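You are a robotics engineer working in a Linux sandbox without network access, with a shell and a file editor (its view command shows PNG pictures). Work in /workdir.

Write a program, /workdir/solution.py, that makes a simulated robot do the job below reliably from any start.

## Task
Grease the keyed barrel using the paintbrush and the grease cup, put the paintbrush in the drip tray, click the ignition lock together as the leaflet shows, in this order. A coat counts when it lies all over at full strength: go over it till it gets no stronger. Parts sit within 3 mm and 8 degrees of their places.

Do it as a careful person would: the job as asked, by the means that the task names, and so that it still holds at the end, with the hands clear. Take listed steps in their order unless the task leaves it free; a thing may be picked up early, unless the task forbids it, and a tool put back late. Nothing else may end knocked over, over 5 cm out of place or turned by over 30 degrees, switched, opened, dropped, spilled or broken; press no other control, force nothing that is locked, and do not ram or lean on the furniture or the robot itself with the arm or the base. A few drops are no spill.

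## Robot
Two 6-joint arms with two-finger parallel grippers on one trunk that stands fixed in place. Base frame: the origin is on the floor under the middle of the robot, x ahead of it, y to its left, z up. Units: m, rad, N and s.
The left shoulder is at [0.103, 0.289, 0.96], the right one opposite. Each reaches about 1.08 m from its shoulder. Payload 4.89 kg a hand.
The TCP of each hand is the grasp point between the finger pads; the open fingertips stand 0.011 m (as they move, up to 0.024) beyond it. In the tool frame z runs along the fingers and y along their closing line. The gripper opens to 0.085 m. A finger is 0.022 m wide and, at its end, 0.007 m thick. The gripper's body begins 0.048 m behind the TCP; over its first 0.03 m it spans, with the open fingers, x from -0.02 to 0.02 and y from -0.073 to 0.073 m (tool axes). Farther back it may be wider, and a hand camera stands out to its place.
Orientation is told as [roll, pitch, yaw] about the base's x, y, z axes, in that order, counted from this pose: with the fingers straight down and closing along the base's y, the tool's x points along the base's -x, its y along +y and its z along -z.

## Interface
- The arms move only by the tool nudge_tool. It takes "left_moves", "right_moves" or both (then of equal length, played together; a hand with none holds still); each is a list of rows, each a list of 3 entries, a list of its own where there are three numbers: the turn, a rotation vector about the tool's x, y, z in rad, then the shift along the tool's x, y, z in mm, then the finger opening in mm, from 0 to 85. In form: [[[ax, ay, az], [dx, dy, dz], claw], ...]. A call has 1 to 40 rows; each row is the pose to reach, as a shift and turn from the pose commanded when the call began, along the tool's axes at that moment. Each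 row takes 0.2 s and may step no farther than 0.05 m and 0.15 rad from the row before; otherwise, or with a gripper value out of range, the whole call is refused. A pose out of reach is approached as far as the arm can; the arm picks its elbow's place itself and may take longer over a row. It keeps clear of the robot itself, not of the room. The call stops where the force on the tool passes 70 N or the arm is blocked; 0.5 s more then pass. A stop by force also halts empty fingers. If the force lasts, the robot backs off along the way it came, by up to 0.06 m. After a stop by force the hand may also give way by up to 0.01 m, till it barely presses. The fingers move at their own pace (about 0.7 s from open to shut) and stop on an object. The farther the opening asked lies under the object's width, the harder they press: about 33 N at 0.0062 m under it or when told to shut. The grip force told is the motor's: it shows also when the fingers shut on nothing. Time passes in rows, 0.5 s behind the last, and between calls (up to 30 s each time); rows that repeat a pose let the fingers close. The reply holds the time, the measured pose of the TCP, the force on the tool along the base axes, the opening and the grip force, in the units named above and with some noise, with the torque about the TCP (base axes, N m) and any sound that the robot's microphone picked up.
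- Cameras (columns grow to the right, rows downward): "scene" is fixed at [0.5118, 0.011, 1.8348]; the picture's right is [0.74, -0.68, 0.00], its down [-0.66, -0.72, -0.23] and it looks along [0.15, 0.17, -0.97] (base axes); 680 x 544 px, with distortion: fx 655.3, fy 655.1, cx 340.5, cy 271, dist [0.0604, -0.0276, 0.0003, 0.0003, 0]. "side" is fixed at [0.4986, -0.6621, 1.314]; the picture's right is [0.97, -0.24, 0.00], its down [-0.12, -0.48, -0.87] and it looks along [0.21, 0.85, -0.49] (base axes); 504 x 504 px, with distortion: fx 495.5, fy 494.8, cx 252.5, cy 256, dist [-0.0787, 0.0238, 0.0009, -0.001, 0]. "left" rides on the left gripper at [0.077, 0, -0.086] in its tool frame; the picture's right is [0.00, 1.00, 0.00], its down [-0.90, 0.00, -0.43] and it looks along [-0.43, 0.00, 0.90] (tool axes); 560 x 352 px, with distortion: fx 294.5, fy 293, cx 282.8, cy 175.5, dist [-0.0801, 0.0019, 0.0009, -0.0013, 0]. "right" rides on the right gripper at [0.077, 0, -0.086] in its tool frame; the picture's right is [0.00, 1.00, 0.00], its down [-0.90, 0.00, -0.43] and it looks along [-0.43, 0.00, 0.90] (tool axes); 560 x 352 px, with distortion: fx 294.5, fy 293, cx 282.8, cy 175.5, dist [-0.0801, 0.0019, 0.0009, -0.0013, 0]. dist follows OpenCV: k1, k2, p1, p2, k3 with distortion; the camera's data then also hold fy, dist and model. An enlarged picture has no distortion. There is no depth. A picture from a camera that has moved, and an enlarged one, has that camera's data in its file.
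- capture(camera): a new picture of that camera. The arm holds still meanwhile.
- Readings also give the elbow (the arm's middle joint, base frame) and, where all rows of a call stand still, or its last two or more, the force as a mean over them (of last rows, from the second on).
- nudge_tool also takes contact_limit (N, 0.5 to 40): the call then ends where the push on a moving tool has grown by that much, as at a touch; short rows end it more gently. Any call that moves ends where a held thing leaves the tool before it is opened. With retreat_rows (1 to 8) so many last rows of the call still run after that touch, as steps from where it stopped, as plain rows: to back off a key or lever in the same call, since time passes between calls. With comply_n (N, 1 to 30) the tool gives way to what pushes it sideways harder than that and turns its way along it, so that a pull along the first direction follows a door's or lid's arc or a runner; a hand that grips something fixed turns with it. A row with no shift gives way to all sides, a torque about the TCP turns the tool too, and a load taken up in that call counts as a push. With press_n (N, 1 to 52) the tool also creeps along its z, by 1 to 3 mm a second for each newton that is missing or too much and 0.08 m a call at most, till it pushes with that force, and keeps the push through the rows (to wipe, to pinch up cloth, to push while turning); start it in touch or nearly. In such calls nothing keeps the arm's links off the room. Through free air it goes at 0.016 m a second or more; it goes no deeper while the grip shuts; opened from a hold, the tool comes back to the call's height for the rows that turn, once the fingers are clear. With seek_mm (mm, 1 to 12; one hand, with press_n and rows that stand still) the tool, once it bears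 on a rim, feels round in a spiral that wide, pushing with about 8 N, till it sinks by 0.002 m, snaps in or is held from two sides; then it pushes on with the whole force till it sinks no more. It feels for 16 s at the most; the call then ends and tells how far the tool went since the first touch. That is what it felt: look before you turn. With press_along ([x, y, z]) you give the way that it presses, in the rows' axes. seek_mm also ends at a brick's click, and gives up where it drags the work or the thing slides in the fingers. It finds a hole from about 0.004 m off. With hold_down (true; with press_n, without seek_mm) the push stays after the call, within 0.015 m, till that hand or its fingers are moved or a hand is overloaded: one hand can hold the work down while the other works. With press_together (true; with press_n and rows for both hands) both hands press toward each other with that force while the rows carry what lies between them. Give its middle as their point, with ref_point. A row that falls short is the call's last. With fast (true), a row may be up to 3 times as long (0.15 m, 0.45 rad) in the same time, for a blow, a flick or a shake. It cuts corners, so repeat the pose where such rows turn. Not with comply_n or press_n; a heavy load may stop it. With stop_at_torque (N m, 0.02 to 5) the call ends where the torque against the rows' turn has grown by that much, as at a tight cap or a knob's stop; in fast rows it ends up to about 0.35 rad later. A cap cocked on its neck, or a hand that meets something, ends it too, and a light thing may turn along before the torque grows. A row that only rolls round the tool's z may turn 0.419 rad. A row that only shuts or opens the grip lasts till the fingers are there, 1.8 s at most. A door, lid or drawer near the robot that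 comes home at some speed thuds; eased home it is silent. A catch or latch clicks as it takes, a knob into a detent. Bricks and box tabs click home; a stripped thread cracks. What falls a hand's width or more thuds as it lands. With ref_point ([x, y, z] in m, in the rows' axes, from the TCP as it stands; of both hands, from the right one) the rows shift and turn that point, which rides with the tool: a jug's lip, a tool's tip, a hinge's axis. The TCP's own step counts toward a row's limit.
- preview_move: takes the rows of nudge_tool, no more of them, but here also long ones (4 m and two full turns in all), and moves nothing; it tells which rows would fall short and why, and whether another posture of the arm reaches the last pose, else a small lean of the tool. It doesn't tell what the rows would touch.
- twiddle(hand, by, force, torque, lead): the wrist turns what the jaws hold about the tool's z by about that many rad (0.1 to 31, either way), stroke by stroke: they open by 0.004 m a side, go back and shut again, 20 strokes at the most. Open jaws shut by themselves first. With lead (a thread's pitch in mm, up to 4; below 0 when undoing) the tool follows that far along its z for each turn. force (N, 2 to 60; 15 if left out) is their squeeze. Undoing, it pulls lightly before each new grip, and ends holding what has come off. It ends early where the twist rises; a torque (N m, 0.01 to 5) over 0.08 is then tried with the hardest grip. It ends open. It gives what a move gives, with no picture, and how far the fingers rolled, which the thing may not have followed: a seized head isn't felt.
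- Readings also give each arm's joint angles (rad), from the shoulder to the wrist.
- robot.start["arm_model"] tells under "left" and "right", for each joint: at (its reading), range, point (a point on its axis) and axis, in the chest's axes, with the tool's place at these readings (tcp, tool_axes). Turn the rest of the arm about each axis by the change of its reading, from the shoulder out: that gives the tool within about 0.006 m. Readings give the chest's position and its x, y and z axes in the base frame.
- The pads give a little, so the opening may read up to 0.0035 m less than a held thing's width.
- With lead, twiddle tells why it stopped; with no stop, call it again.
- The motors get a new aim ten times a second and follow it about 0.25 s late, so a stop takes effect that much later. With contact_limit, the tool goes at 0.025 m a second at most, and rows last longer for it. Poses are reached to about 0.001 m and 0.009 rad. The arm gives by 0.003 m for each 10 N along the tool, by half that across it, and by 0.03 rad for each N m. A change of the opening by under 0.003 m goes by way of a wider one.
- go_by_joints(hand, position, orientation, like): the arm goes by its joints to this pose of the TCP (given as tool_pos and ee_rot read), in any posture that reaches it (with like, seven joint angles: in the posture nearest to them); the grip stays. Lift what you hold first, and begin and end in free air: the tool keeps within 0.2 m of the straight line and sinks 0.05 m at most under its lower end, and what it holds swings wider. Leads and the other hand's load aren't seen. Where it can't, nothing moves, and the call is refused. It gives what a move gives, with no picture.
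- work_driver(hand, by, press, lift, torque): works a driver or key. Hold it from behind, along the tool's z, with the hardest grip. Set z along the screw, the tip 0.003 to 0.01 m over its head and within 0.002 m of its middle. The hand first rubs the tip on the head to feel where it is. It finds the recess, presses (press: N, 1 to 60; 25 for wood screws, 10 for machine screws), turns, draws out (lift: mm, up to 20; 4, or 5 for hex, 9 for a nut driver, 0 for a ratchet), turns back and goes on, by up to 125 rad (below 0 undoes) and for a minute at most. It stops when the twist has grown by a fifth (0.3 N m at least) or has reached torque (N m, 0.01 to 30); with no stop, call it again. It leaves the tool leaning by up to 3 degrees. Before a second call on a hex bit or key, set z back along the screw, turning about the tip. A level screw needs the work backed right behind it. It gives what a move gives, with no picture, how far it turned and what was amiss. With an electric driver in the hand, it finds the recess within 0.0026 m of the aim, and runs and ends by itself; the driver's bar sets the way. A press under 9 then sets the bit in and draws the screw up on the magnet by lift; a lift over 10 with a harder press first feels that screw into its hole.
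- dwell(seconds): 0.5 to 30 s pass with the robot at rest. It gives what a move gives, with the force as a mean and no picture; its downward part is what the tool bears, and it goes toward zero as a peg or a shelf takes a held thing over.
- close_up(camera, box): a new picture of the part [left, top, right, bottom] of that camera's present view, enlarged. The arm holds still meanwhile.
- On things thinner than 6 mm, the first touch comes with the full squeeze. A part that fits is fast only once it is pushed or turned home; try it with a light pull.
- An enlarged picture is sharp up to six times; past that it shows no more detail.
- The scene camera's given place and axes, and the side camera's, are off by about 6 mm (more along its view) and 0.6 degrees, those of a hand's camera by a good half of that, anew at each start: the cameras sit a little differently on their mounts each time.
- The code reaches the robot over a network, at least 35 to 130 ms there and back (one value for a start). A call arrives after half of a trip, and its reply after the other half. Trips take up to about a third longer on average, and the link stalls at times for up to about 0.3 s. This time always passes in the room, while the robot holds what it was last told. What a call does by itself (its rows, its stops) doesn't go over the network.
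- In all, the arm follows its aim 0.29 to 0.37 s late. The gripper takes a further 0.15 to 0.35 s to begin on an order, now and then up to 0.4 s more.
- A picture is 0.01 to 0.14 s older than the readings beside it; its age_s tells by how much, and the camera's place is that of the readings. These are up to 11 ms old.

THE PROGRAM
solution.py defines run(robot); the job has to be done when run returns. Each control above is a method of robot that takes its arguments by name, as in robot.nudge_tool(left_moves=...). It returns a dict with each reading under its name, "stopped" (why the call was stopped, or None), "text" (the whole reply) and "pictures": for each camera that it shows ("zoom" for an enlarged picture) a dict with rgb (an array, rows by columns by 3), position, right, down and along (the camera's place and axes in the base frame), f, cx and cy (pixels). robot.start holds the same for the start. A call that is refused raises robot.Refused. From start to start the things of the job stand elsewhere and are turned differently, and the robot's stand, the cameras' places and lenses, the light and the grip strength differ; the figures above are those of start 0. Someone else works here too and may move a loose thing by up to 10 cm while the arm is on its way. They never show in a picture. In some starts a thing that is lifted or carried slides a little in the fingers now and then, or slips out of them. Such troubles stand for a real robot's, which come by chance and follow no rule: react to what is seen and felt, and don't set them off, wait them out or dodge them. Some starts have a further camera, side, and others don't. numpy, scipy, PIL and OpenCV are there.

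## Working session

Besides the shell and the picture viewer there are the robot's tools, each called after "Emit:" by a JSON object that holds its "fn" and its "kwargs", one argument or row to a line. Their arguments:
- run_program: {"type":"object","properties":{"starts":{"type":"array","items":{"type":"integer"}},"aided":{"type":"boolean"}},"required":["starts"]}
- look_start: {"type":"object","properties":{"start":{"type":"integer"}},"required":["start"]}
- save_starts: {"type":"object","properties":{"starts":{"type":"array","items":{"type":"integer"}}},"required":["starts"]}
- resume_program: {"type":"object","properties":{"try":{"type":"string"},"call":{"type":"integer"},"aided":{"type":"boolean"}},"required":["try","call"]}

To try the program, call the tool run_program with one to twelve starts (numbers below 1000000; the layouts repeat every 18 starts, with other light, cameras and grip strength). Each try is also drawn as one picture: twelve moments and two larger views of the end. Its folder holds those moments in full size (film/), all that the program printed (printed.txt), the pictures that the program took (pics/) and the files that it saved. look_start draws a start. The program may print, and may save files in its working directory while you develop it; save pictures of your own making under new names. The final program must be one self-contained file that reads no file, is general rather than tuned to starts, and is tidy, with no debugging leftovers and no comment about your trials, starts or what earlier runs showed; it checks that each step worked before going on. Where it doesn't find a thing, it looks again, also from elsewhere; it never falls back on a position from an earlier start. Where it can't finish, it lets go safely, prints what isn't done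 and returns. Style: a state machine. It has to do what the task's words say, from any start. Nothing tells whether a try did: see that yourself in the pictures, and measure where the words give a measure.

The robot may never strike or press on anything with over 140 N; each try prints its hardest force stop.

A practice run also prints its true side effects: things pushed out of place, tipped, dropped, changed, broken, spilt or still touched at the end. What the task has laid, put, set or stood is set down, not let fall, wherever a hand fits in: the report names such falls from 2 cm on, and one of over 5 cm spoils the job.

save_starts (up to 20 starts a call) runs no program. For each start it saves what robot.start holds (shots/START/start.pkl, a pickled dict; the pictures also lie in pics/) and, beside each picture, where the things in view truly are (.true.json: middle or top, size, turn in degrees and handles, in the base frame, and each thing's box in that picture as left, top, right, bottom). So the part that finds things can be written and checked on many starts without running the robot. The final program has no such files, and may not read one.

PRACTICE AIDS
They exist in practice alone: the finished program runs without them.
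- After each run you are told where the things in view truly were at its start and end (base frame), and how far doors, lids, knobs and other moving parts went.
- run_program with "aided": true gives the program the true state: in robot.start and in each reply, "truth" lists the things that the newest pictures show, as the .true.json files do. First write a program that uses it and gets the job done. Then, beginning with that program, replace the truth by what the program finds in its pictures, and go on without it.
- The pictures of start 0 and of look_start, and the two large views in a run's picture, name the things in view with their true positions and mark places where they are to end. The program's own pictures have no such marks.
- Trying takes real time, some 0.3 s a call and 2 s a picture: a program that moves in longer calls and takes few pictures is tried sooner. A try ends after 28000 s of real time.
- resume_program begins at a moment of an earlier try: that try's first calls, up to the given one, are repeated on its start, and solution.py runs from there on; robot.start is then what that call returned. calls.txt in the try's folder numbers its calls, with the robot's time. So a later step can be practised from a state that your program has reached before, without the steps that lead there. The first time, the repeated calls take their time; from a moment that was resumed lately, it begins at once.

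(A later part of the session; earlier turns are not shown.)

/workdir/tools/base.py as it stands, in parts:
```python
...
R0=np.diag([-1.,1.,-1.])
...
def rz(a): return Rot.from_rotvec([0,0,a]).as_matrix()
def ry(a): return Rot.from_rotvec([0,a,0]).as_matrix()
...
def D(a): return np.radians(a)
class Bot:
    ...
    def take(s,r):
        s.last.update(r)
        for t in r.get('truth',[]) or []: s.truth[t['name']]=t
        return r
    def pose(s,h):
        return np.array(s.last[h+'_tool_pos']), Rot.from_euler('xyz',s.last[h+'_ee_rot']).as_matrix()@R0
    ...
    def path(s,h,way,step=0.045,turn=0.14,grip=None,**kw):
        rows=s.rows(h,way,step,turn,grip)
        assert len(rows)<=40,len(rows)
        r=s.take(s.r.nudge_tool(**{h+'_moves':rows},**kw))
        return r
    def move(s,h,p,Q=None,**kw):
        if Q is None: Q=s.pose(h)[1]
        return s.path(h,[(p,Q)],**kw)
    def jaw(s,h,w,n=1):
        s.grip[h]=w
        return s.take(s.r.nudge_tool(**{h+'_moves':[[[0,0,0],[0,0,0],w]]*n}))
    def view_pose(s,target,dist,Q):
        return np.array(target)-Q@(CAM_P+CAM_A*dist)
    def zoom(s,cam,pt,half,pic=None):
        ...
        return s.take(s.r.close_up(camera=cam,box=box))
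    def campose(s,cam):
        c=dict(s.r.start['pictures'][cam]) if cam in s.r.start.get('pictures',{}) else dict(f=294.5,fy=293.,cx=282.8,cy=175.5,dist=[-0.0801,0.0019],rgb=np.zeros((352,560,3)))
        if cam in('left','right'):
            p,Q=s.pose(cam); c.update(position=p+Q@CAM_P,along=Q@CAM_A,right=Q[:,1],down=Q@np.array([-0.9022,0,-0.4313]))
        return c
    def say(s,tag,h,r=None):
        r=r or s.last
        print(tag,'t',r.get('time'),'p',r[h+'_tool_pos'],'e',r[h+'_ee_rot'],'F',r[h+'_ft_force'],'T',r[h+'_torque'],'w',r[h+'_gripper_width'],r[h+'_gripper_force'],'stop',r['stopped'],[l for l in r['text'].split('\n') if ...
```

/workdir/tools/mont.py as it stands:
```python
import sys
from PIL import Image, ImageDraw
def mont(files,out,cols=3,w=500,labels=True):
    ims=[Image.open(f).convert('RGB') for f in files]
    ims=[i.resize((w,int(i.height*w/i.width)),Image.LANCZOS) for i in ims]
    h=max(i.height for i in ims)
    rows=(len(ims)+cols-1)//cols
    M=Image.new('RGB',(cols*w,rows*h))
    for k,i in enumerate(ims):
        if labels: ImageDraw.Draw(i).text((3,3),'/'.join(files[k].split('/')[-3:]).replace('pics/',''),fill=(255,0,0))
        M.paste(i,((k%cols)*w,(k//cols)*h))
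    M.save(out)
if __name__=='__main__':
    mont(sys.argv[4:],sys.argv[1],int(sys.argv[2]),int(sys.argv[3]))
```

View /workdir/tmp/m.png

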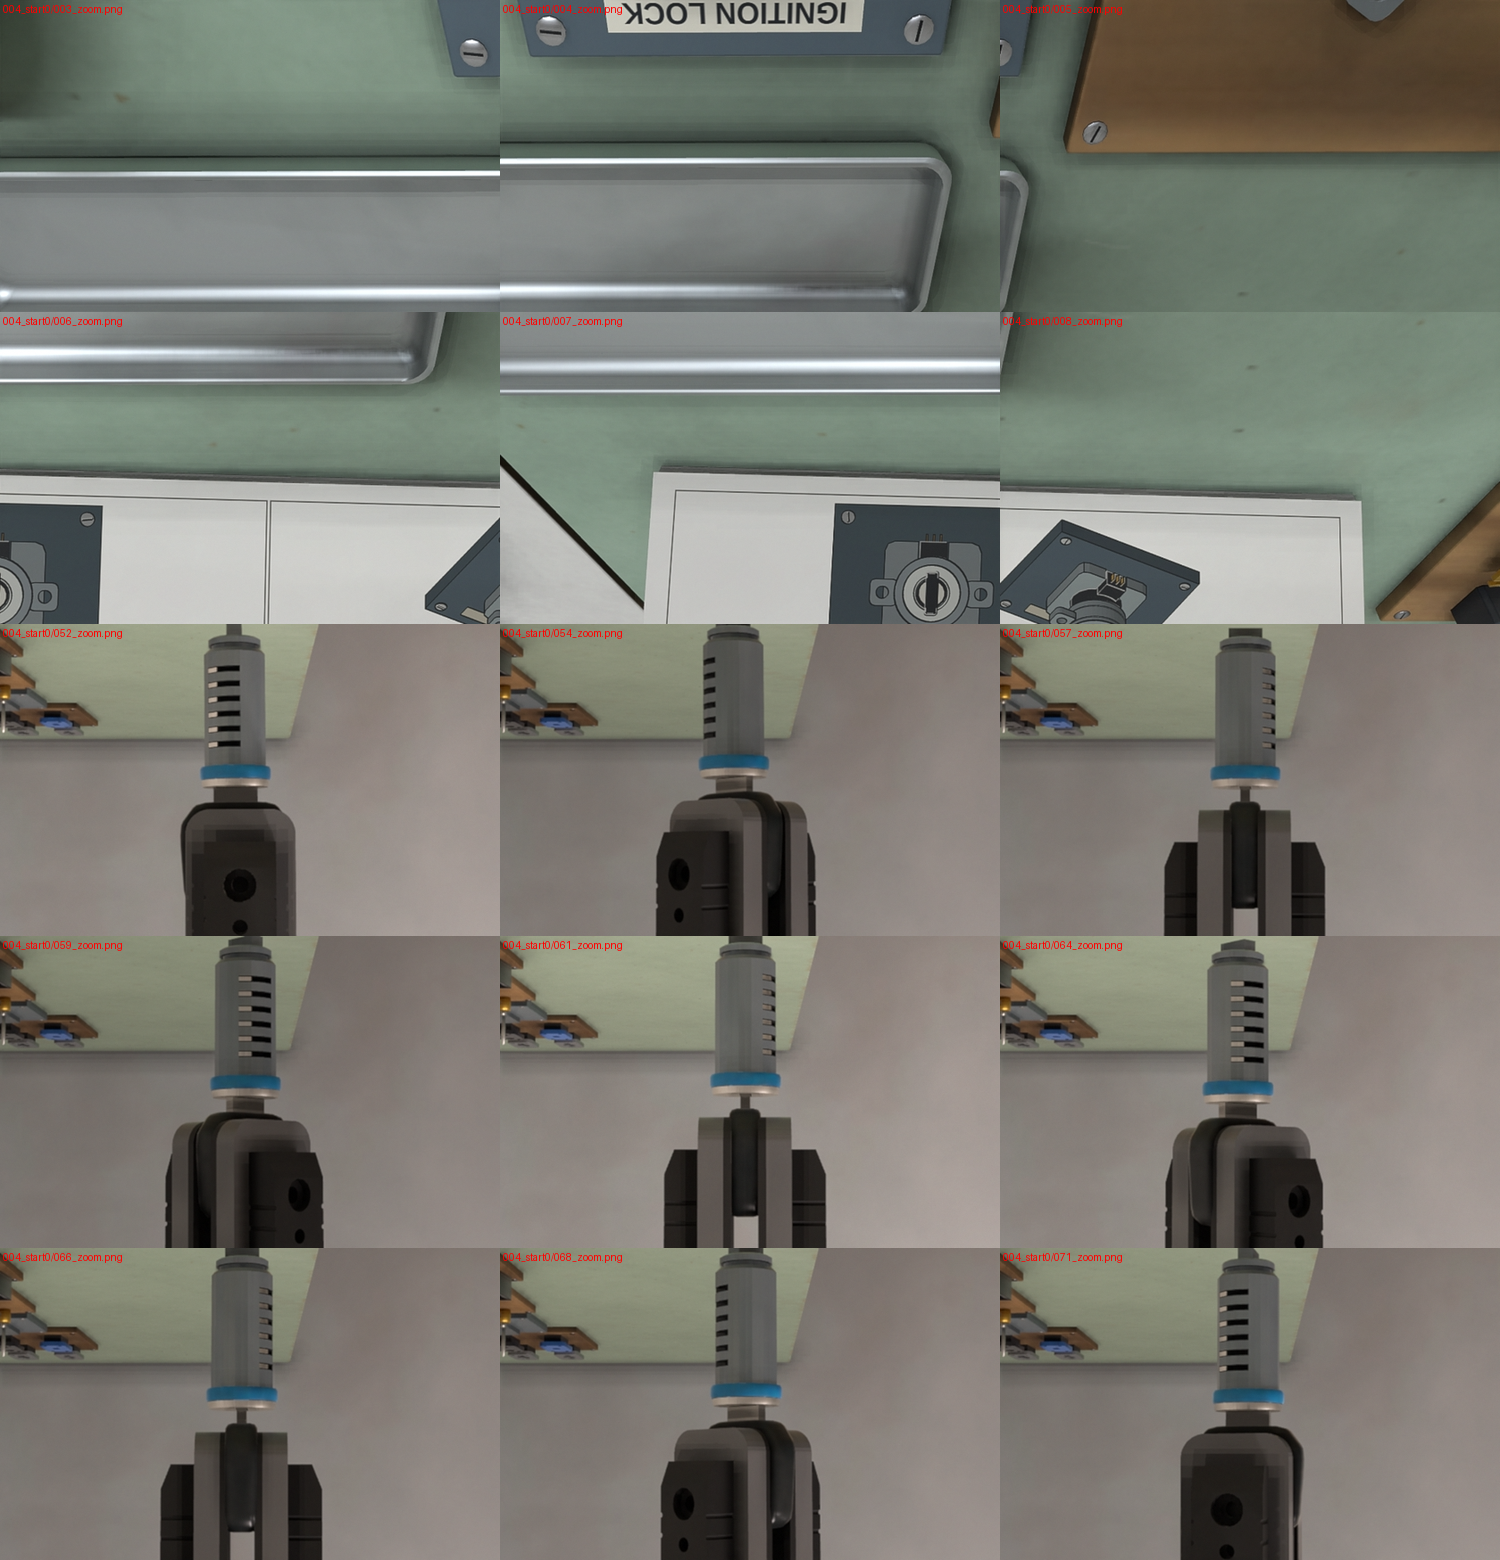

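```bash
cd /workdir
sed -i "s/if not l.startswith(('left_','right_','time','chest'))\]/if not l.startswith(('left_','right_','time','chest','left joints','right joints','stopped'))]/; s/'stop',r\['stopped'\]/'stop',(r['stopped'] or '')[:90]/" tools/base.py
cat > tools/e3.py <<'EOF'
def run(robot):
    b=Bot(robot); h='right'
    b.move('left',[0.58,0.25,0.95],R0)
    Q=rz(D(90))@ry(D(-30))@R0
    g=np.array([0.641,0.015,0.765]); p=g-Q[:,2]*0.015
    b.path(h,[(b.pose(h)[0]+[0,0,.05],Q),(p+[0,0,.1],Q)],grip=30)
    robot.capture(camera=h)
    b.move(h,p,Q); b.move(h,p,Q); b.say('at',h)
    b.jaw(h,0); b.say('grip',h)
    p0,Q0=b.pose(h)
    tip=Q0.T@(np.array([0.641,0.1365,0.765])-p0); print('tip',tip.tolist())
    b.move(h,p+[0,0,.15],Q)
    robot.capture(camera=h)
    Qd=rz(D(90))@ry(D(20))@R0
    c=np.array([0.761,-0.115,0.83])
    b.path(h,[(c+[0,0,.03]-Qd@tip,Qd),(c-Qd@tip,Qd)]); b.say('over',h)
    for z in (0.79,0.782,0.774,0.766):
        c[2]=z
        b.move(h,c-Qd@tip,Qd,step=.004,contact_limit=3); b.say('dip',h)
        b.zoom('side',c,.04)
        c[2]=.82
        b.move(h,c-Qd@tip,Qd)
        b.zoom('side',c,.03)
    b.move(h,c+[0,0,.05]-Qd@tip,Qd)
    t=np.array([0.58,0.10,0.905])
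    b.move(h,t-Q@tip,Q)
    b.move('left',[0.58,0.12,0.95],R0)
    robot.capture(camera='left')
    b.zoom('left',t+[0,.015,0],.025)
    b.zoom('side',t,.04)
EOF
cat tools/base.py tools/e3.py > solution.py
```

```text
(no output)
```

Emit:
{"fn": "resume_program", "kwargs": {
  "try": "004_start0",
  "call": 60,
  "aided": true
}}

```text
start 0: the program crashed; ended at 94 s after 10 calls; force stops 0; side effects: ig barrel is still touched; ig brush is still touched; picture: runs/005_start0/film.png
truly, at the start (base frame, m): paintbrush middle [0.641, 0.006, 0.765], turned 90.0 degrees; keyed barrel middle [0.819, 0.29, 0.778], turned 135.0 degrees; grease cup middle [0.761, -0.115, 0.766], turned 47.0 degrees; drip tray top [0.868, -0.007, 0.744], turned -90.0 degrees; switch base middle [0.582, -0.072, 0.752], turned -4.0 degrees; contact rotor middle [0.643, 0.351, 0.749], turned -116.0 degrees; detent ring middle [0.758, 0.38, 0.744], turned 26.0 degrees; ignition housing middle [0.762, 0.227, 0.769], turned 152.0 degrees; face cap middle [0.685, 0.088, 0.745], turned 173.0 degrees
truly, at the end (base frame, m): paintbrush middle [0.759, -0.2, 0.889], turned 90.0 degrees; keyed barrel middle [0.579, 0.25, 0.917], turned 90.0 degrees; grease cup middle [0.761, -0.115, 0.766], turned 47.0 degrees; drip tray top [0.868, -0.007, 0.744], turned -90.0 degrees; switch base middle [0.582, -0.072, 0.752], turned -4.0 degrees; contact rotor middle [0.643, 0.351, 0.749], turned -116.0 degrees; detent ring middle [0.758, 0.38, 0.744], turned 26.0 degrees; ignition housing middle [0.762, 0.227, 0.769], turned 152.0 degrees; face cap middle [0.685, 0.088, 0.745], turned 173.0 degrees; drip tray middle [0.868, -0.007, 0.747], turned -90.0 degrees; blue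 work t-shirt middle [0.915, -0.387, 0.748]; black lever middle [0.866, 0.401, 0.759], turned -90.0 degrees; ignition lock leaflet middle [1.051, 0.088, 0.873], turned -92.0 degrees; white lever middle [0.866, 0.477, 0.759], turned -90.0 degrees; red lever middle [0.928, 0.401, 0.759], turned -90.0 degrees
at t 85.3 p [0.6403, 0.0078, 0.7784] e [-0.003, -0.525, 1.573] F [0.0, 0.5, -1.2] T [-0.01, 0.01, -0.01] w 0.0301 0.2 stop  []
grip t 86.9 p [0.6406, 0.0078, 0.7787] e [0.003, -0.518, 1.571] F [2.1, 0.8, 0.5] T [-0.03, 0.0, 0.02] w 0.0076 33.1 stop  []
tip [-0.1050324627652271, -0.0006530933982338966, 0.0756260222045584]
over t 91.0 p [0.7609, -0.1888, 0.9371] e [-0.007, 0.349, 1.569] F [-0.1, 0.6, -0.2] T [0.01, 0.05, 0.02] w 0.0076 32.7 stop  []
dip t 94.1 p [0.7593, -0.1892, 0.896] e [0.0, 0.356, 1.571] F [0.5, -0.1, 0.3] T [0.01, 0.0, -0.02] w 0.0076 32.7 stop  []
Traceback (most recent call last):
  File "solution.py", line 84, in run
    b.zoom('side',c,.04)
    ~~~~~~^^^^^^^^^^^^^^
  File "solution.py", line 50, in zoom
    d=np.array(pt)-c['position']; z=d@c['along']
                   ~^^^^^^^^^^^^
KeyError: 'position'
```

```bash
cd /workdir; python3 - <<'EOF'
s=open('tools/base.py').read()
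s=s.replace("    def campose(s,cam):\n","    def campose(s,cam):\n        if cam in('side','scene') and cam not in s.r.start['pictures']: s.r.start['pictures'][cam]=s.r.capture(camera=cam)['pictures'][cam]\n")
open('tools/base.py','w').write(s)
EOF
cat tools/base.py tools/e3.py > solution.py
```

```text
(no output)
```

Emit:
{"fn": "resume_program", "kwargs": {
  "try": "004_start0",
  "call": 60,
  "aided": true
}}

```text
start 0: the program ran to its end; ended at 114 s after 32 calls; force stops 0; side effects: ig barrel is still touched; ig brush is still touched; picture: runs/006_start0/film.png
truly, at the start (base frame, m): paintbrush middle [0.641, 0.006, 0.765], turned 90.0 degrees; keyed barrel middle [0.819, 0.29, 0.778], turned 135.0 degrees; grease cup middle [0.761, -0.115, 0.766], turned 47.0 degrees; drip tray top [0.868, -0.007, 0.744], turned -90.0 degrees; switch base middle [0.582, -0.072, 0.752], turned -4.0 degrees; contact rotor middle [0.643, 0.351, 0.749], turned -116.0 degrees; detent ring middle [0.758, 0.38, 0.744], turned 26.0 degrees; ignition housing middle [0.762, 0.227, 0.769], turned 152.0 degrees; face cap middle [0.685, 0.088, 0.745], turned 173.0 degrees
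truly, at the end (base frame, m): paintbrush middle [0.579, -0.032, 0.905], turned 90.0 degrees; keyed barrel middle [0.581, 0.121, 0.915], turned 90.0 degrees; grease cup middle [0.761, -0.113, 0.766], turned 47.0 degrees; drip tray top [0.868, -0.007, 0.744], turned -90.0 degrees; switch base middle [0.582, -0.072, 0.752], turned -4.0 degrees; contact rotor middle [0.643, 0.351, 0.749], turned -116.0 degrees; detent ring middle [0.758, 0.38, 0.744], turned 26.0 degrees; ignition housing middle [0.762, 0.227, 0.769], turned 152.0 degrees; face cap middle [0.685, 0.088, 0.745], turned 173.0 degrees; drip tray middle [0.868, -0.007, 0.747], turned -90.0 degrees; black lever middle [0.866, 0.401, 0.759], turned -90.0 degrees
at t 85.3 p [0.6403, 0.0078, 0.7784] e [-0.003, -0.525, 1.573] F [0.0, 0.5, -1.2] T [-0.01, 0.01, -0.01] w 0.0301 0.2 stop  []
grip t 86.9 p [0.6406, 0.0078, 0.7787] e [0.003, -0.518, 1.571] F [2.1, 0.8, 0.5] T [-0.03, 0.0, 0.02] w 0.0076 33.1 stop  []
tip [-0.1050324627652271, -0.0006530933982338966, 0.0756260222045584]
over t 91.1 p [0.7614, -0.1891, 0.9363] e [0.0, 0.356, 1.569] F [-0.1, 0.6, -0.2] T [0.01, 0.05, 0.02] w 0.0071 32.7 stop  []
dip t 93.9 p [0.7593, -0.188, 0.8972] e [0.0, 0.344, 1.569] F [-0.1, 0.4, 0.2] T [0.0, -0.02, -0.01] w 0.0071 32.4 stop  []
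dip t 98.1 p [0.7612, -0.1879, 0.8879] e [-0.002, 0.349, 1.574] F [0.0, 0.6, -0.1] T [-0.03, 0.0, 0.0] w 0.0071 32.8 stop  []
dip t 102.6 p [0.76, -0.1865, 0.8846] e [-0.004, 0.349, 1.565] F [0.2, -0.3, 0.2] T [0.01, -0.02, 0.0] w 0.0071 32.9 stop stopped in row 12 (right hand): the force on the tool changed by as much as was asked; the []
dip t 107.2 p [0.7607, -0.1861, 0.8831] e [0.003, 0.347, 1.571] F [0.7, -0.1, -0.4] T [-0.01, 0.0, 0.01] w 0.0071 32.3 stop stopped in row 14 (right hand): the force on the tool changed by as much as was asked; the []
```

```bash
cd /workdir; ls runs/006_start0/pics/*.png; cat runs/006_start0/calls.txt | tail -8; python3 tools/mont.py tmp/m.png 4 420 $(ls runs/006_start0/pics/*.png | grep -v 000_ | tail -14)
```

```text
runs/006_start0/pics/078_right.png
runs/006_start0/pics/084_right.png
runs/006_start0/pics/088_side.png
runs/006_start0/pics/089_zoom.png
runs/006_start0/pics/091_zoom.png
runs/006_start0/pics/094_zoom.png
runs/006_start0/pics/096_zoom.png
runs/006_start0/pics/098_zoom.png
runs/006_start0/pics/101_zoom.png
runs/006_start0/pics/103_zoom.png
runs/006_start0/pics/105_zoom.png
runs/006_start0/pics/110_left.png
runs/006_start0/pics/111_zoom.png
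runs/006_start0/pics/112_zoom.png
85 108.5 s nudge_tool
86 108.6 s close_up
87 109.8 s nudge_tool
88 112.0 s nudge_tool
89 113.4 s nudge_tool
90 113.5 s capture
91 113.7 s close_up
92 113.8 s close_up
```

View /workdir/tmp/m.png

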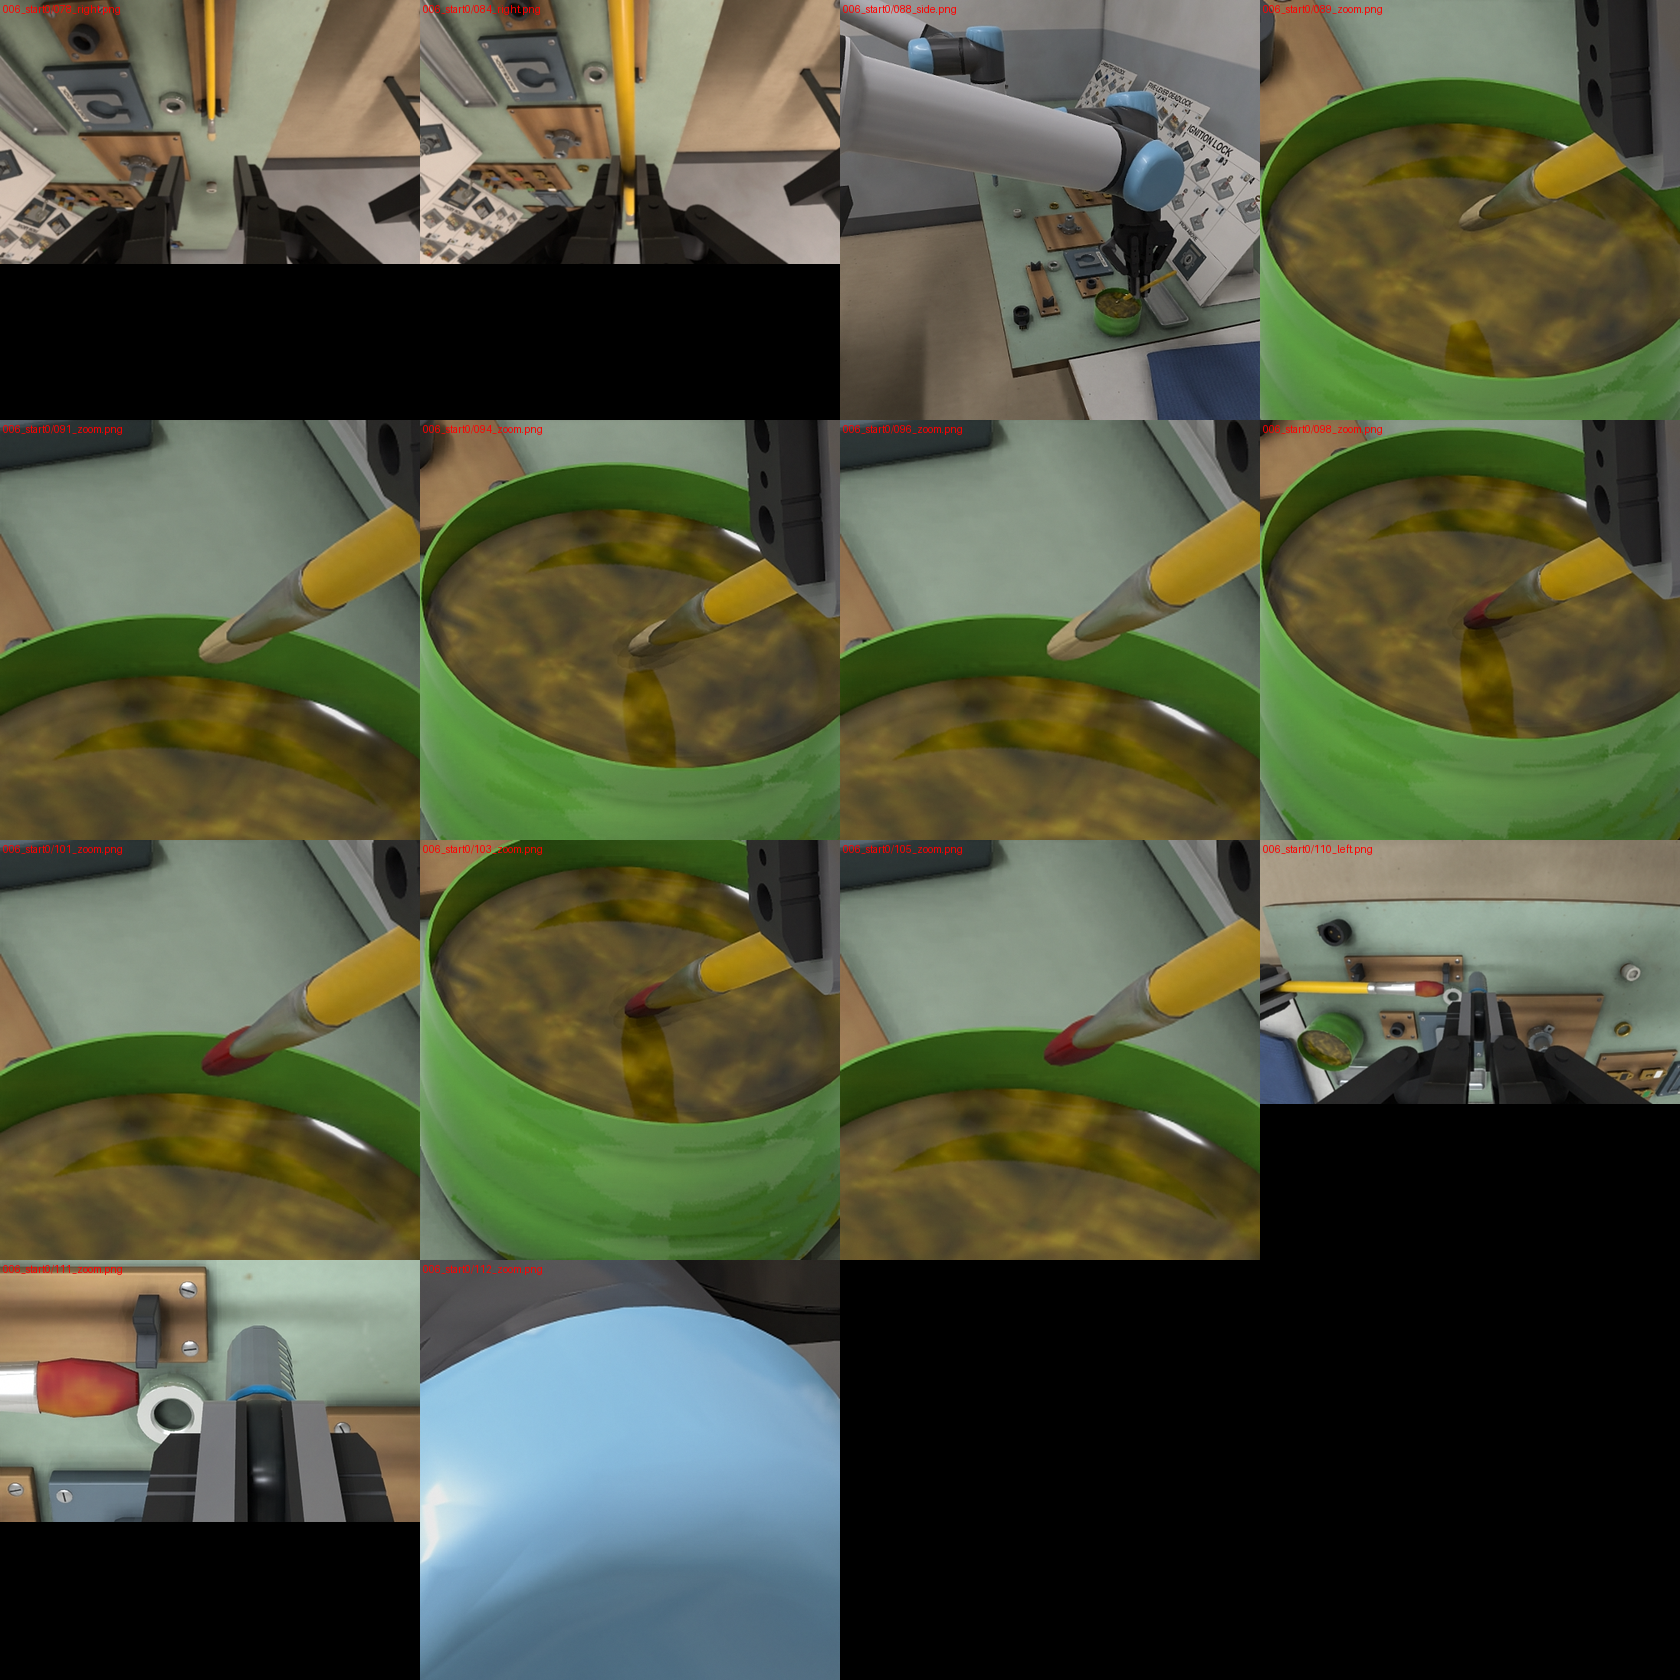

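```bash
cd /workdir
cat >> tools/base.py <<'EOF'
def side_look(b,tgt,yaws,p=(0.58,0.12,0.95)):
    Qr=rz(D(75))@ry(D(-55))@R0
    b.move('right',b.pose('right')[0]+[0,-.05,0])
    b.move('right',b.view_pose(np.array(tgt),0.27,Qr)+[-.0,0,0],rz(D(60))@ry(D(-55))@R0)
    for y in yaws:
        b.move('left',p,rz(D(y))@R0)
        b.zoom('right',tgt,0.022)
EOF
cat > tools/e4.py <<'EOF'
def run(robot):
    b=Bot(robot); h='right'
    Q=rz(D(90))@ry(D(-30))@R0
    tip=np.array([-0.1050324627652271, -0.0006530933982338966, 0.0756260222045584])
    t=np.array([0.58,0.125,0.905])
    b.move(h,t-Q@tip,Q,step=.002,contact_limit=1.5); b.say('touch',h)
    p,Qm=b.pose(h); print(p+Qm@tip)
    b.zoom('left',[0.58,0.115,0.905],.02)
    b.take(robot.dwell(seconds=1)); b.say('dwell',h); b.say('dwell','left')
    b.move(h,p+[0,.001,0],Qm); b.take(robot.dwell(seconds=1));b.say('more',h); b.say('more','left')
    b.zoom('left',[0.58,0.115,0.905],.02)
    b.move('left',b.pose('left')[0],rz(D(90))@R0); b.say('turned',h)
    b.move(h,p+[0,-.01,0],Qm)
    side_look(b,[0.58,0.12,0.908],[135,45,-45])
EOF
cat tools/base.py tools/e4.py > solution.py
```

```text
(no output)
```

Emit:
{"fn": "resume_program", "kwargs": {
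  "try": "006_start0",
  "call": 92
}}

```text
start 0: the program ran to its end; ended at 137 s after 16 calls; force stops 0; side effects: ig barrel is still touched; ig brush is still touched; picture: runs/007_start0/film.png
truly, at the start (base frame, m): paintbrush middle [0.641, 0.006, 0.765], turned 90.0 degrees; keyed barrel middle [0.819, 0.29, 0.778], turned 135.0 degrees; grease cup middle [0.761, -0.115, 0.766], turned 47.0 degrees; drip tray top [0.868, -0.007, 0.744], turned -90.0 degrees; switch base middle [0.582, -0.072, 0.752], turned -4.0 degrees; contact rotor middle [0.643, 0.351, 0.749], turned -116.0 degrees; detent ring middle [0.758, 0.38, 0.744], turned 26.0 degrees; ignition housing middle [0.762, 0.227, 0.769], turned 152.0 degrees; face cap middle [0.685, 0.088, 0.745], turned 173.0 degrees
truly, at the end (base frame, m): paintbrush middle [0.542, -0.021, 0.949], turned 60.0 degrees; keyed barrel middle [0.58, 0.119, 0.912], turned 45.0 degrees; grease cup middle [0.761, -0.113, 0.766], turned 47.0 degrees; drip tray top [0.868, -0.007, 0.744], turned -90.0 degrees; switch base middle [0.582, -0.072, 0.752], turned -4.0 degrees; contact rotor middle [0.643, 0.351, 0.749], turned -116.0 degrees; detent ring middle [0.758, 0.38, 0.744], turned 26.0 degrees; ignition housing middle [0.762, 0.227, 0.769], turned 152.0 degrees; face cap middle [0.685, 0.088, 0.745], turned 173.0 degrees; drip tray middle [0.868, -0.007, 0.747], turned -90.0 degrees; black lever middle [0.866, 0.401, 0.759], turned -90.0 degrees
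touch t 116.1 p [0.5789, -0.0147, 0.9181] e [0.0, -0.525, 1.571] F [0.0, -0.5, 0.2] T [-0.04, -0.04, -0.02] w 0.0069 31.8 stop stopped in row 10 (right hand): the force on the tool changed by as much as was asked; the []
[0.57952686 0.11409198 0.90530263]
dwell t 117.8 p [0.5789, -0.0147, 0.9182] e [0.0, -0.525, 1.571] F [0.6, 0.0, -0.6] T [-0.03, 0.06, 0.02] w 0.0069 32.2 stop  []
dwell t 117.8 p [0.5804, 0.1209, 0.9489] e [0.003, -0.002, 0.002] F [-0.4, -0.6, 0.2] T [0.01, -0.01, 0.01] w 0.0064 31.3 stop  []
more t 120.4 p [0.5792, -0.0143, 0.9175] e [0.0, -0.525, 1.571] F [0.0, 0.7, 1.2] T [-0.01, 0.01, -0.01] w 0.0069 32.7 stop  []
more t 120.4 p [0.5804, 0.1208, 0.9489] e [0.002, -0.002, 0.002] F [0.3, -0.5, 0.4] T [0.03, 0.01, 0.01] w 0.0064 31.9 stop  []
turned t 123.8 p [0.5792, -0.0143, 0.9175] e [0.0, -0.525, 1.571] F [0.8, 0.9, -0.3] T [0.01, 0.0, 0.03] w 0.0069 32.1 stop  []
```

```bash
cd /workdir; python3 tools/mont.py tmp/m.png 3 500 $(ls runs/007_start0/pics/*.png | grep -v 000_ | tail -14)
```

```text
(no output)
```

View /workdir/tmp/m.png

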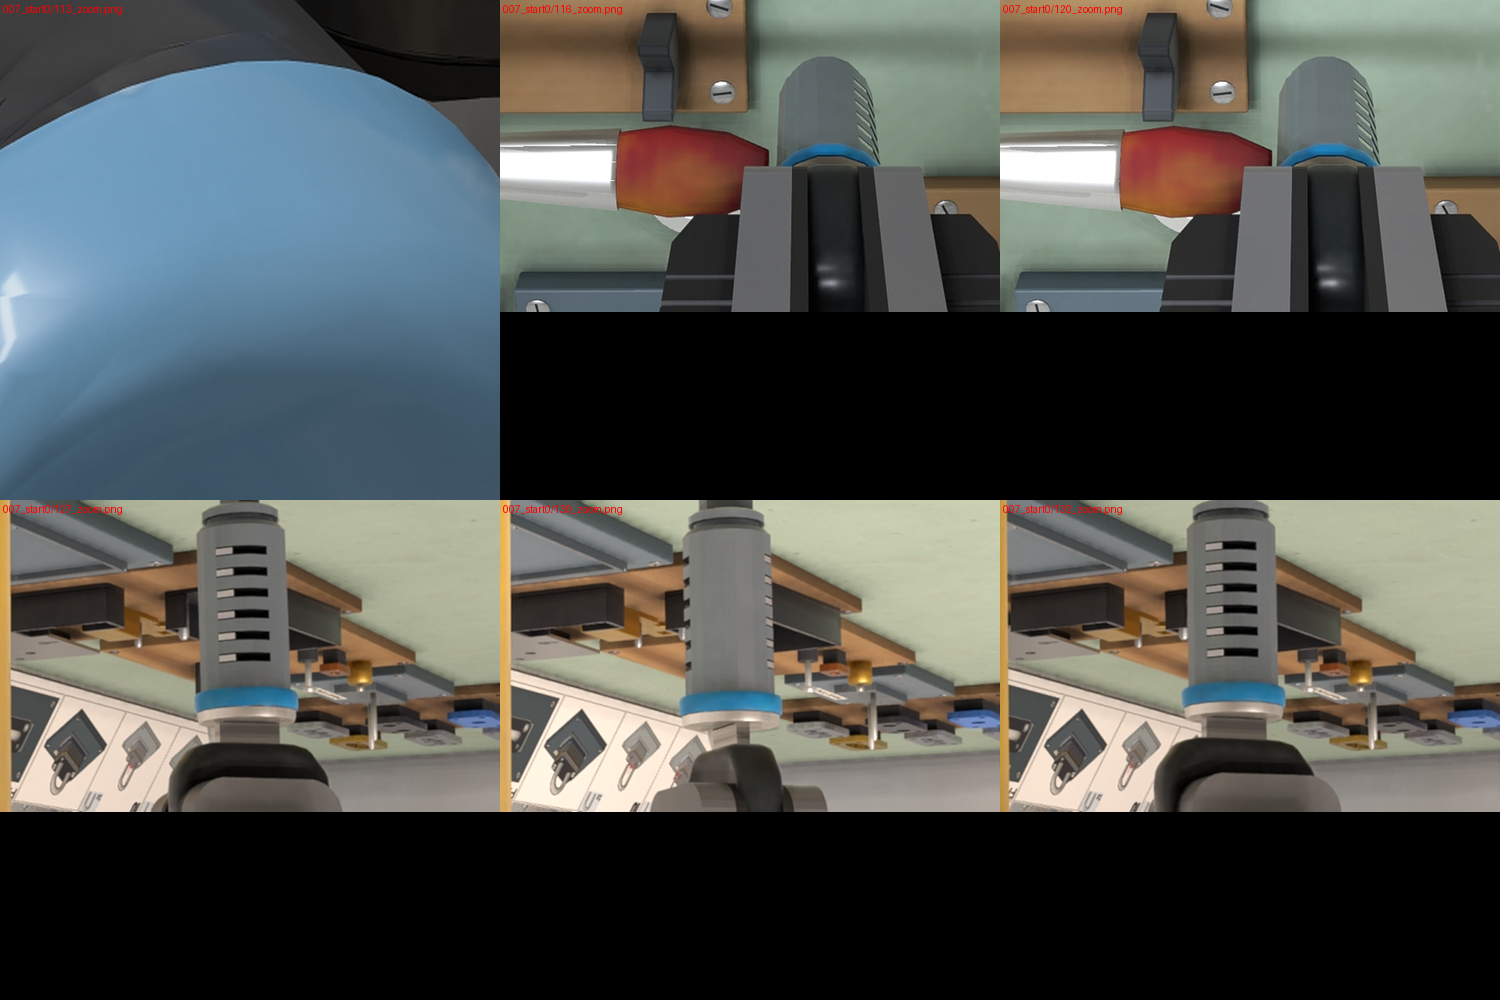

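```bash
cd /workdir; cat > tools/e4.py <<'EOF'
def run(robot):
    b=Bot(robot); h='right'
    Q=rz(D(90))@ry(D(-30))@R0
    tip=np.array([-0.1050324627652271, -0.0006530933982338966, 0.0756260222045584])
    for z,y0,y1 in ((0.916,0,90),(0.900,90,0)):
        t=np.array([0.58,0.108,z])
        b.move(h,t-Q@tip,Q);b.move(h,t-Q@tip,Q)
        r=b.take(robot.nudge_tool(right_moves=[[[0,0,0],[0,0,0],0]]*8,press_n=2,press_along=(Q.T@[0,1,0]).tolist(),hold_down=True)); b.say('press',h); b.say('press','left')
        p,Qm=b.pose(h); print(p+Qm@tip)
        b.zoom('left',[0.58,0.115,z],.02)
        b.move('left',[0.58,0.12,0.95],rz(D(y1))@R0); b.say('turned',h)
        b.zoom('left',[0.58,0.115,z],.02)
        b.move(h,t-Q@tip,Q)
    side_look(b,[0.58,0.12,0.908],[0,-90,90,170])
EOF
cat tools/base.py tools/e4.py > solution.py
```

```text
(no output)
```

Emit:
{"fn": "resume_program", "kwargs": {
  "try": "006_start0",
  "call": 92
}}

```text
start 0: the program ran to its end; ended at 147 s after 24 calls; force stops 0; side effects: ig barrel is still touched; ig brush is still touched; picture: runs/008_start0/film.png
truly, at the start (base frame, m): paintbrush middle [0.641, 0.006, 0.765], turned 90.0 degrees; keyed barrel middle [0.819, 0.29, 0.778], turned 135.0 degrees; grease cup middle [0.761, -0.115, 0.766], turned 47.0 degrees; drip tray top [0.868, -0.007, 0.744], turned -90.0 degrees; switch base middle [0.582, -0.072, 0.752], turned -4.0 degrees; contact rotor middle [0.643, 0.351, 0.749], turned -116.0 degrees; detent ring middle [0.758, 0.38, 0.744], turned 26.0 degrees; ignition housing middle [0.762, 0.227, 0.769], turned 152.0 degrees; face cap middle [0.685, 0.088, 0.745], turned 173.0 degrees
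truly, at the end (base frame, m): paintbrush middle [0.543, -0.024, 0.954], turned 60.0 degrees; keyed barrel middle [0.579, 0.122, 0.912], turned -111.0 degrees; grease cup middle [0.761, -0.113, 0.766], turned 47.0 degrees; drip tray top [0.868, -0.007, 0.744], turned -90.0 degrees; switch base middle [0.582, -0.072, 0.752], turned -4.0 degrees; contact rotor middle [0.643, 0.351, 0.749], turned -116.0 degrees; detent ring middle [0.758, 0.38, 0.744], turned 26.0 degrees; ignition housing middle [0.762, 0.227, 0.769], turned 152.0 degrees; face cap middle [0.685, 0.088, 0.745], turned 173.0 degrees; drip tray middle [0.868, -0.007, 0.747], turned -90.0 degrees; black lever middle [0.866, 0.401, 0.759], turned -90.0 degrees
press t 117.9 p [0.579, -0.0171, 0.9286] e [0.0, -0.525, 1.571] F [0.0, -0.3, 0.2] T [0.0, 0.01, 0.0] w 0.0069 31.9 stop  []
press t 117.9 p [0.5804, 0.1205, 0.9489] e [0.002, -0.002, 0.001] F [0.3, -0.4, 0.0] T [0.06, 0.02, 0.01] w 0.0064 32.2 stop  []
[0.57962686 0.11169198 0.91580263]
turned t 121.2 p [0.5798, -0.0144, 0.9297] e [-0.002, -0.522, 1.563] F [2.4, -1.1, -1.0] T [-0.04, -0.01, -0.36] w 0.0069 32.2 stop  []
press t 126.8 p [0.5793, -0.017, 0.9136] e [0.002, -0.52, 1.566] F [0.0, 0.7, -0.5] T [0.01, 0.03, -0.01] w 0.0062 32.2 stop  []
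press t 126.8 p [0.5804, 0.1188, 0.9511] e [0.005, -0.001, 1.571] F [0.0, 0.2, -0.3] T [0.03, 0.02, 0.0] w 0.0064 32.2 stop  []
[0.58041925 0.11172294 0.90015783]
turned t 130.1 p [0.5789, -0.0135, 0.9136] e [0.002, -0.52, 1.569] F [-1.5, -1.7, -0.1] T [-0.01, 0.01, 0.12] w 0.0062 31.2 stop  []
```

```bash
cd /workdir; python3 tools/mont.py tmp/m.png 4 450 $(ls runs/008_start0/pics/*.png | tail -8)
```

```text
(no output)
```

View /workdir/tmp/m.png

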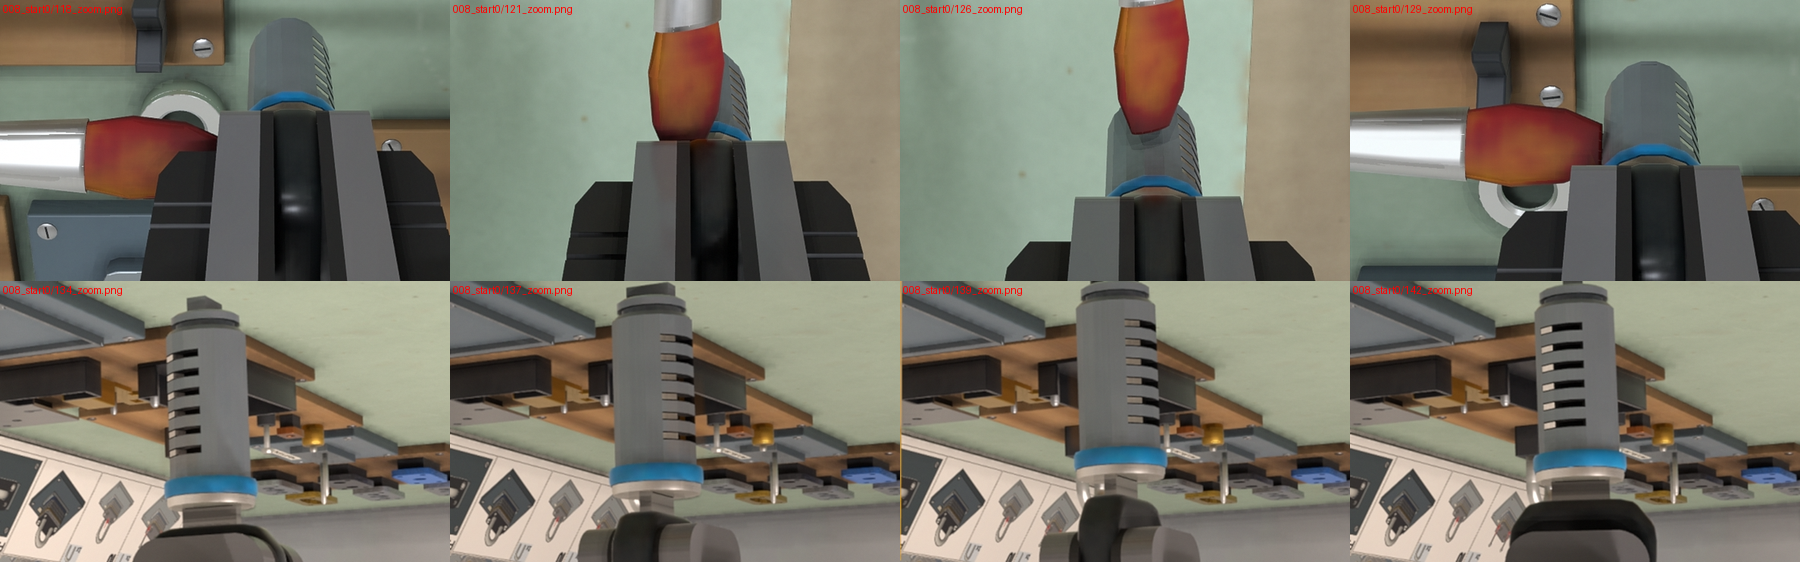

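```bash
cd /workdir; python3 - <<'EOF'
from PIL import Image
import glob
fs=sorted(glob.glob('runs/008_start0/pics/*zoom.png'))[-4:]+sorted(glob.glob('runs/007_start0/pics/*zoom.png'))[-2:]
M=Image.new('RGB',(6*300,700))
for k,f in enumerate(fs):
    M.paste(Image.open(f).crop((205,0,355,350)).resize((300,700),Image.LANCZOS),(300*k,0))
M.save('tmp/m.png')
EOF
tail -5 runs/008_start0/printed.txt | cut -c1-200; ls runs/008_start0 runs/008_start0/film
```

```text
turned t 121.2 p [0.5798, -0.0144, 0.9297] e [-0.002, -0.522, 1.563] F [2.4, -1.1, -1.0] T [-0.04, -0.01, -0.36] w 0.0069 32.2 stop  []
press t 126.8 p [0.5793, -0.017, 0.9136] e [0.002, -0.52, 1.566] F [0.0, 0.7, -0.5] T [0.01, 0.03, -0.01] w 0.0062 32.2 stop  []
press t 126.8 p [0.5804, 0.1188, 0.9511] e [0.005, -0.001, 1.571] F [0.0, 0.2, -0.3] T [0.03, 0.02, 0.0] w 0.0064 32.2 stop  []
[0.58041925 0.11172294 0.90015783]
turned t 130.1 p [0.5789, -0.0135, 0.9136] e [0.002, -0.52, 1.569] F [-1.5, -1.7, -0.1] T [-0.01, 0.01, 0.12] w 0.0062 31.2 stop  []
runs/008_start0:
calls.txt
film
film.png
pics
printed.txt
solution.py

runs/008_start0/film:
00_113s.png
01_113s.png
02_121s.png
03_121s.png
04_130s.png
05_130s.png
06_139s.png
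07_139s.png
08_147s.png
09_147s.png
10_147s.png
11_147s.png
```

View /workdir/tmp/m.png

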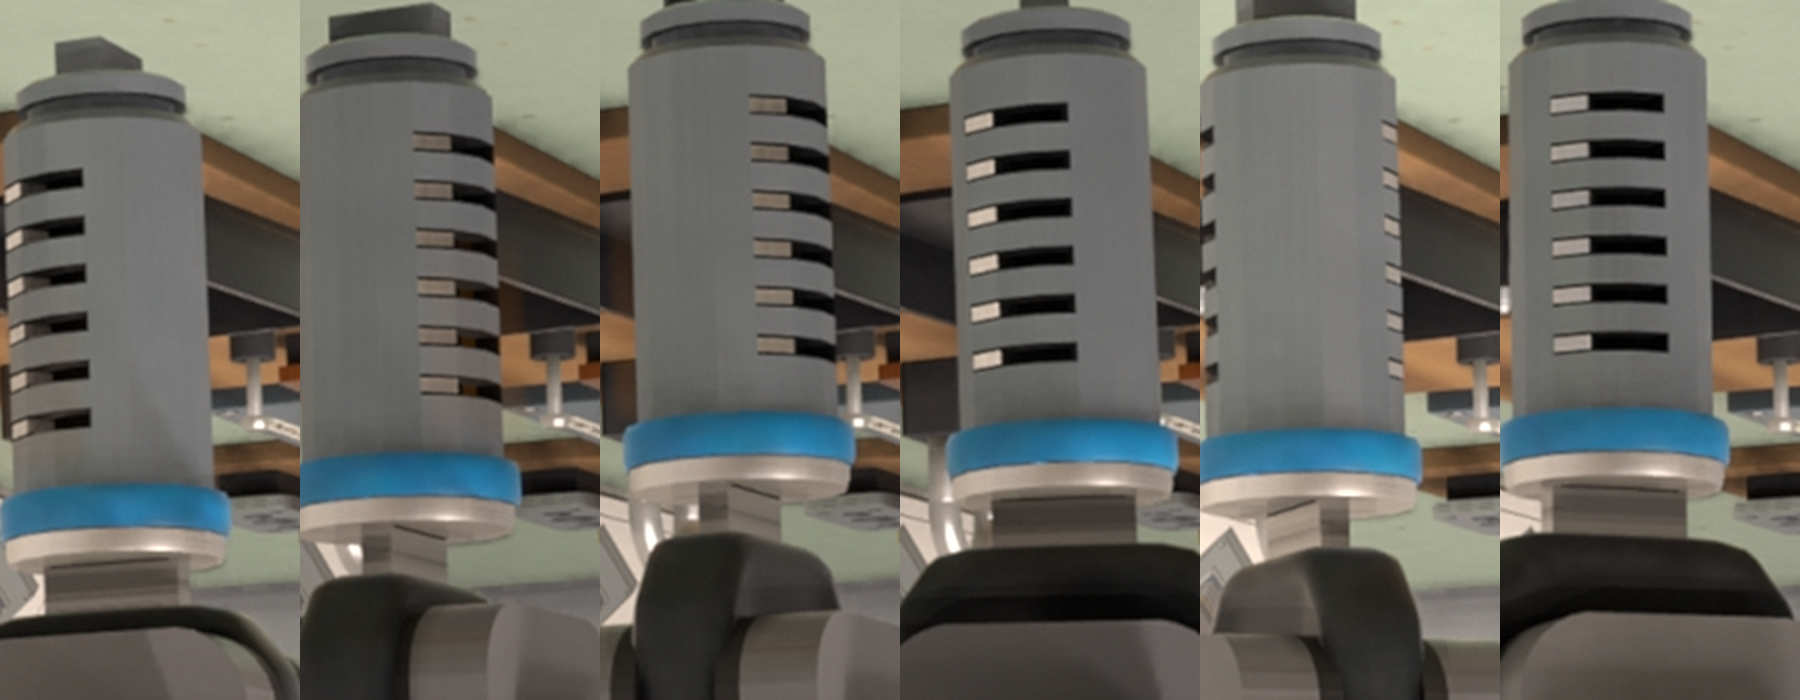

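```bash
cd /workdir; cat > tools/e4.py <<'EOF'
def run(robot):
    b=Bot(robot); h='right'
    Q=rz(D(90))@ry(D(-30))@R0
    tip=np.array([-0.1050324627652271, -0.0006530933982338966, 0.0756260222045584])
    Qd=rz(D(90))@ry(D(20))@R0
    b.move('left',[0.58,0.25,0.95],R0)
    c=np.array([0.761,-0.115,0.83])
    b.path(h,[(c+[0,0,.06]-Qd@tip,Qd),(c-[0,0,.048]-Qd@tip,Qd)]); b.say('over',h)
    dn=(Qd.T@[0,0,-1]).tolist()
    r=b.take(robot.nudge_tool(right_moves=[[[0,0,0],[0,0,0],0]]*15,press_n=2,press_along=dn)); b.say('press',h)
    b.zoom('side',c-[0,0,.045],.02)
    p,Qm=b.pose(h)
    b.path(h,[(p+[.01*np.sin(a),.01*(np.cos(a)-1),0],Qd) for a in np.arange(1,25)*np.pi/6],press_n=2,press_along=dn); b.say('stir',h)
    b.zoom('side',c-[0,0,.045],.02)
    b.move(h,c+[0,0,.05]-Qd@tip,Qd)
    t=np.array([0.58,0.10,0.905])
    b.move(h,t-Q@tip,Q)
    b.move('left',[0.58,0.12,0.95],R0)
    b.zoom('left',t+[0,.005,0],.02)
    fw=(Q.T@[0,1,0]).tolist()
    t=np.array([0.58,0.111,0.908])
    b.move(h,t-Q@tip,Q)
    r=b.take(robot.nudge_tool(right_moves=[[[0,0,0],[0,0,0],0]]*15,press_n=3,press_along=fw)); b.say('press',h); b.say('press','left')
    p,Qm=b.pose(h)
    b.path(h,[(p+[0,0,-.014],Q),(p,Q),(p+[0,0,-.014],Q),(p,Q)],step=.002,press_n=3,press_along=fw); b.say('stroke',h)
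    b.zoom('left',t+[0,.005,0],.02)
    b.move(h,t+[0,-.015,0]-Q@tip,Q)
    # edge of the bristles against the near side
    t=np.array([0.565,0.127,0.912])
    b.path(h,[(t+[0,-.03,0]-Q@tip,Q),(t-Q@tip,Q)])
    fw=(Q.T@[1,0,0]).tolist()
    r=b.take(robot.nudge_tool(right_moves=[[[0,0,0],[0,0,0],0]]*15,press_n=2,press_along=fw)); b.say('press',h); b.say('press','left')
    p,Qm=b.pose(h)
    b.path(h,[(p+[0,0,-.016],Q),(p,Q),(p+[0,0,-.016],Q),(p,Q)],step=.002,press_n=2,press_along=fw); b.say('stroke',h)
    b.zoom('left',t+[0,-.005,0],.02)
    b.move(h,t+[-.005,-.03,0]-Q@tip,Q)
    side_look(b,[0.58,0.12,0.908],[0,90,-90])
EOF
cat tools/base.py tools/e4.py > solution.py
```

```text
(no output)
```

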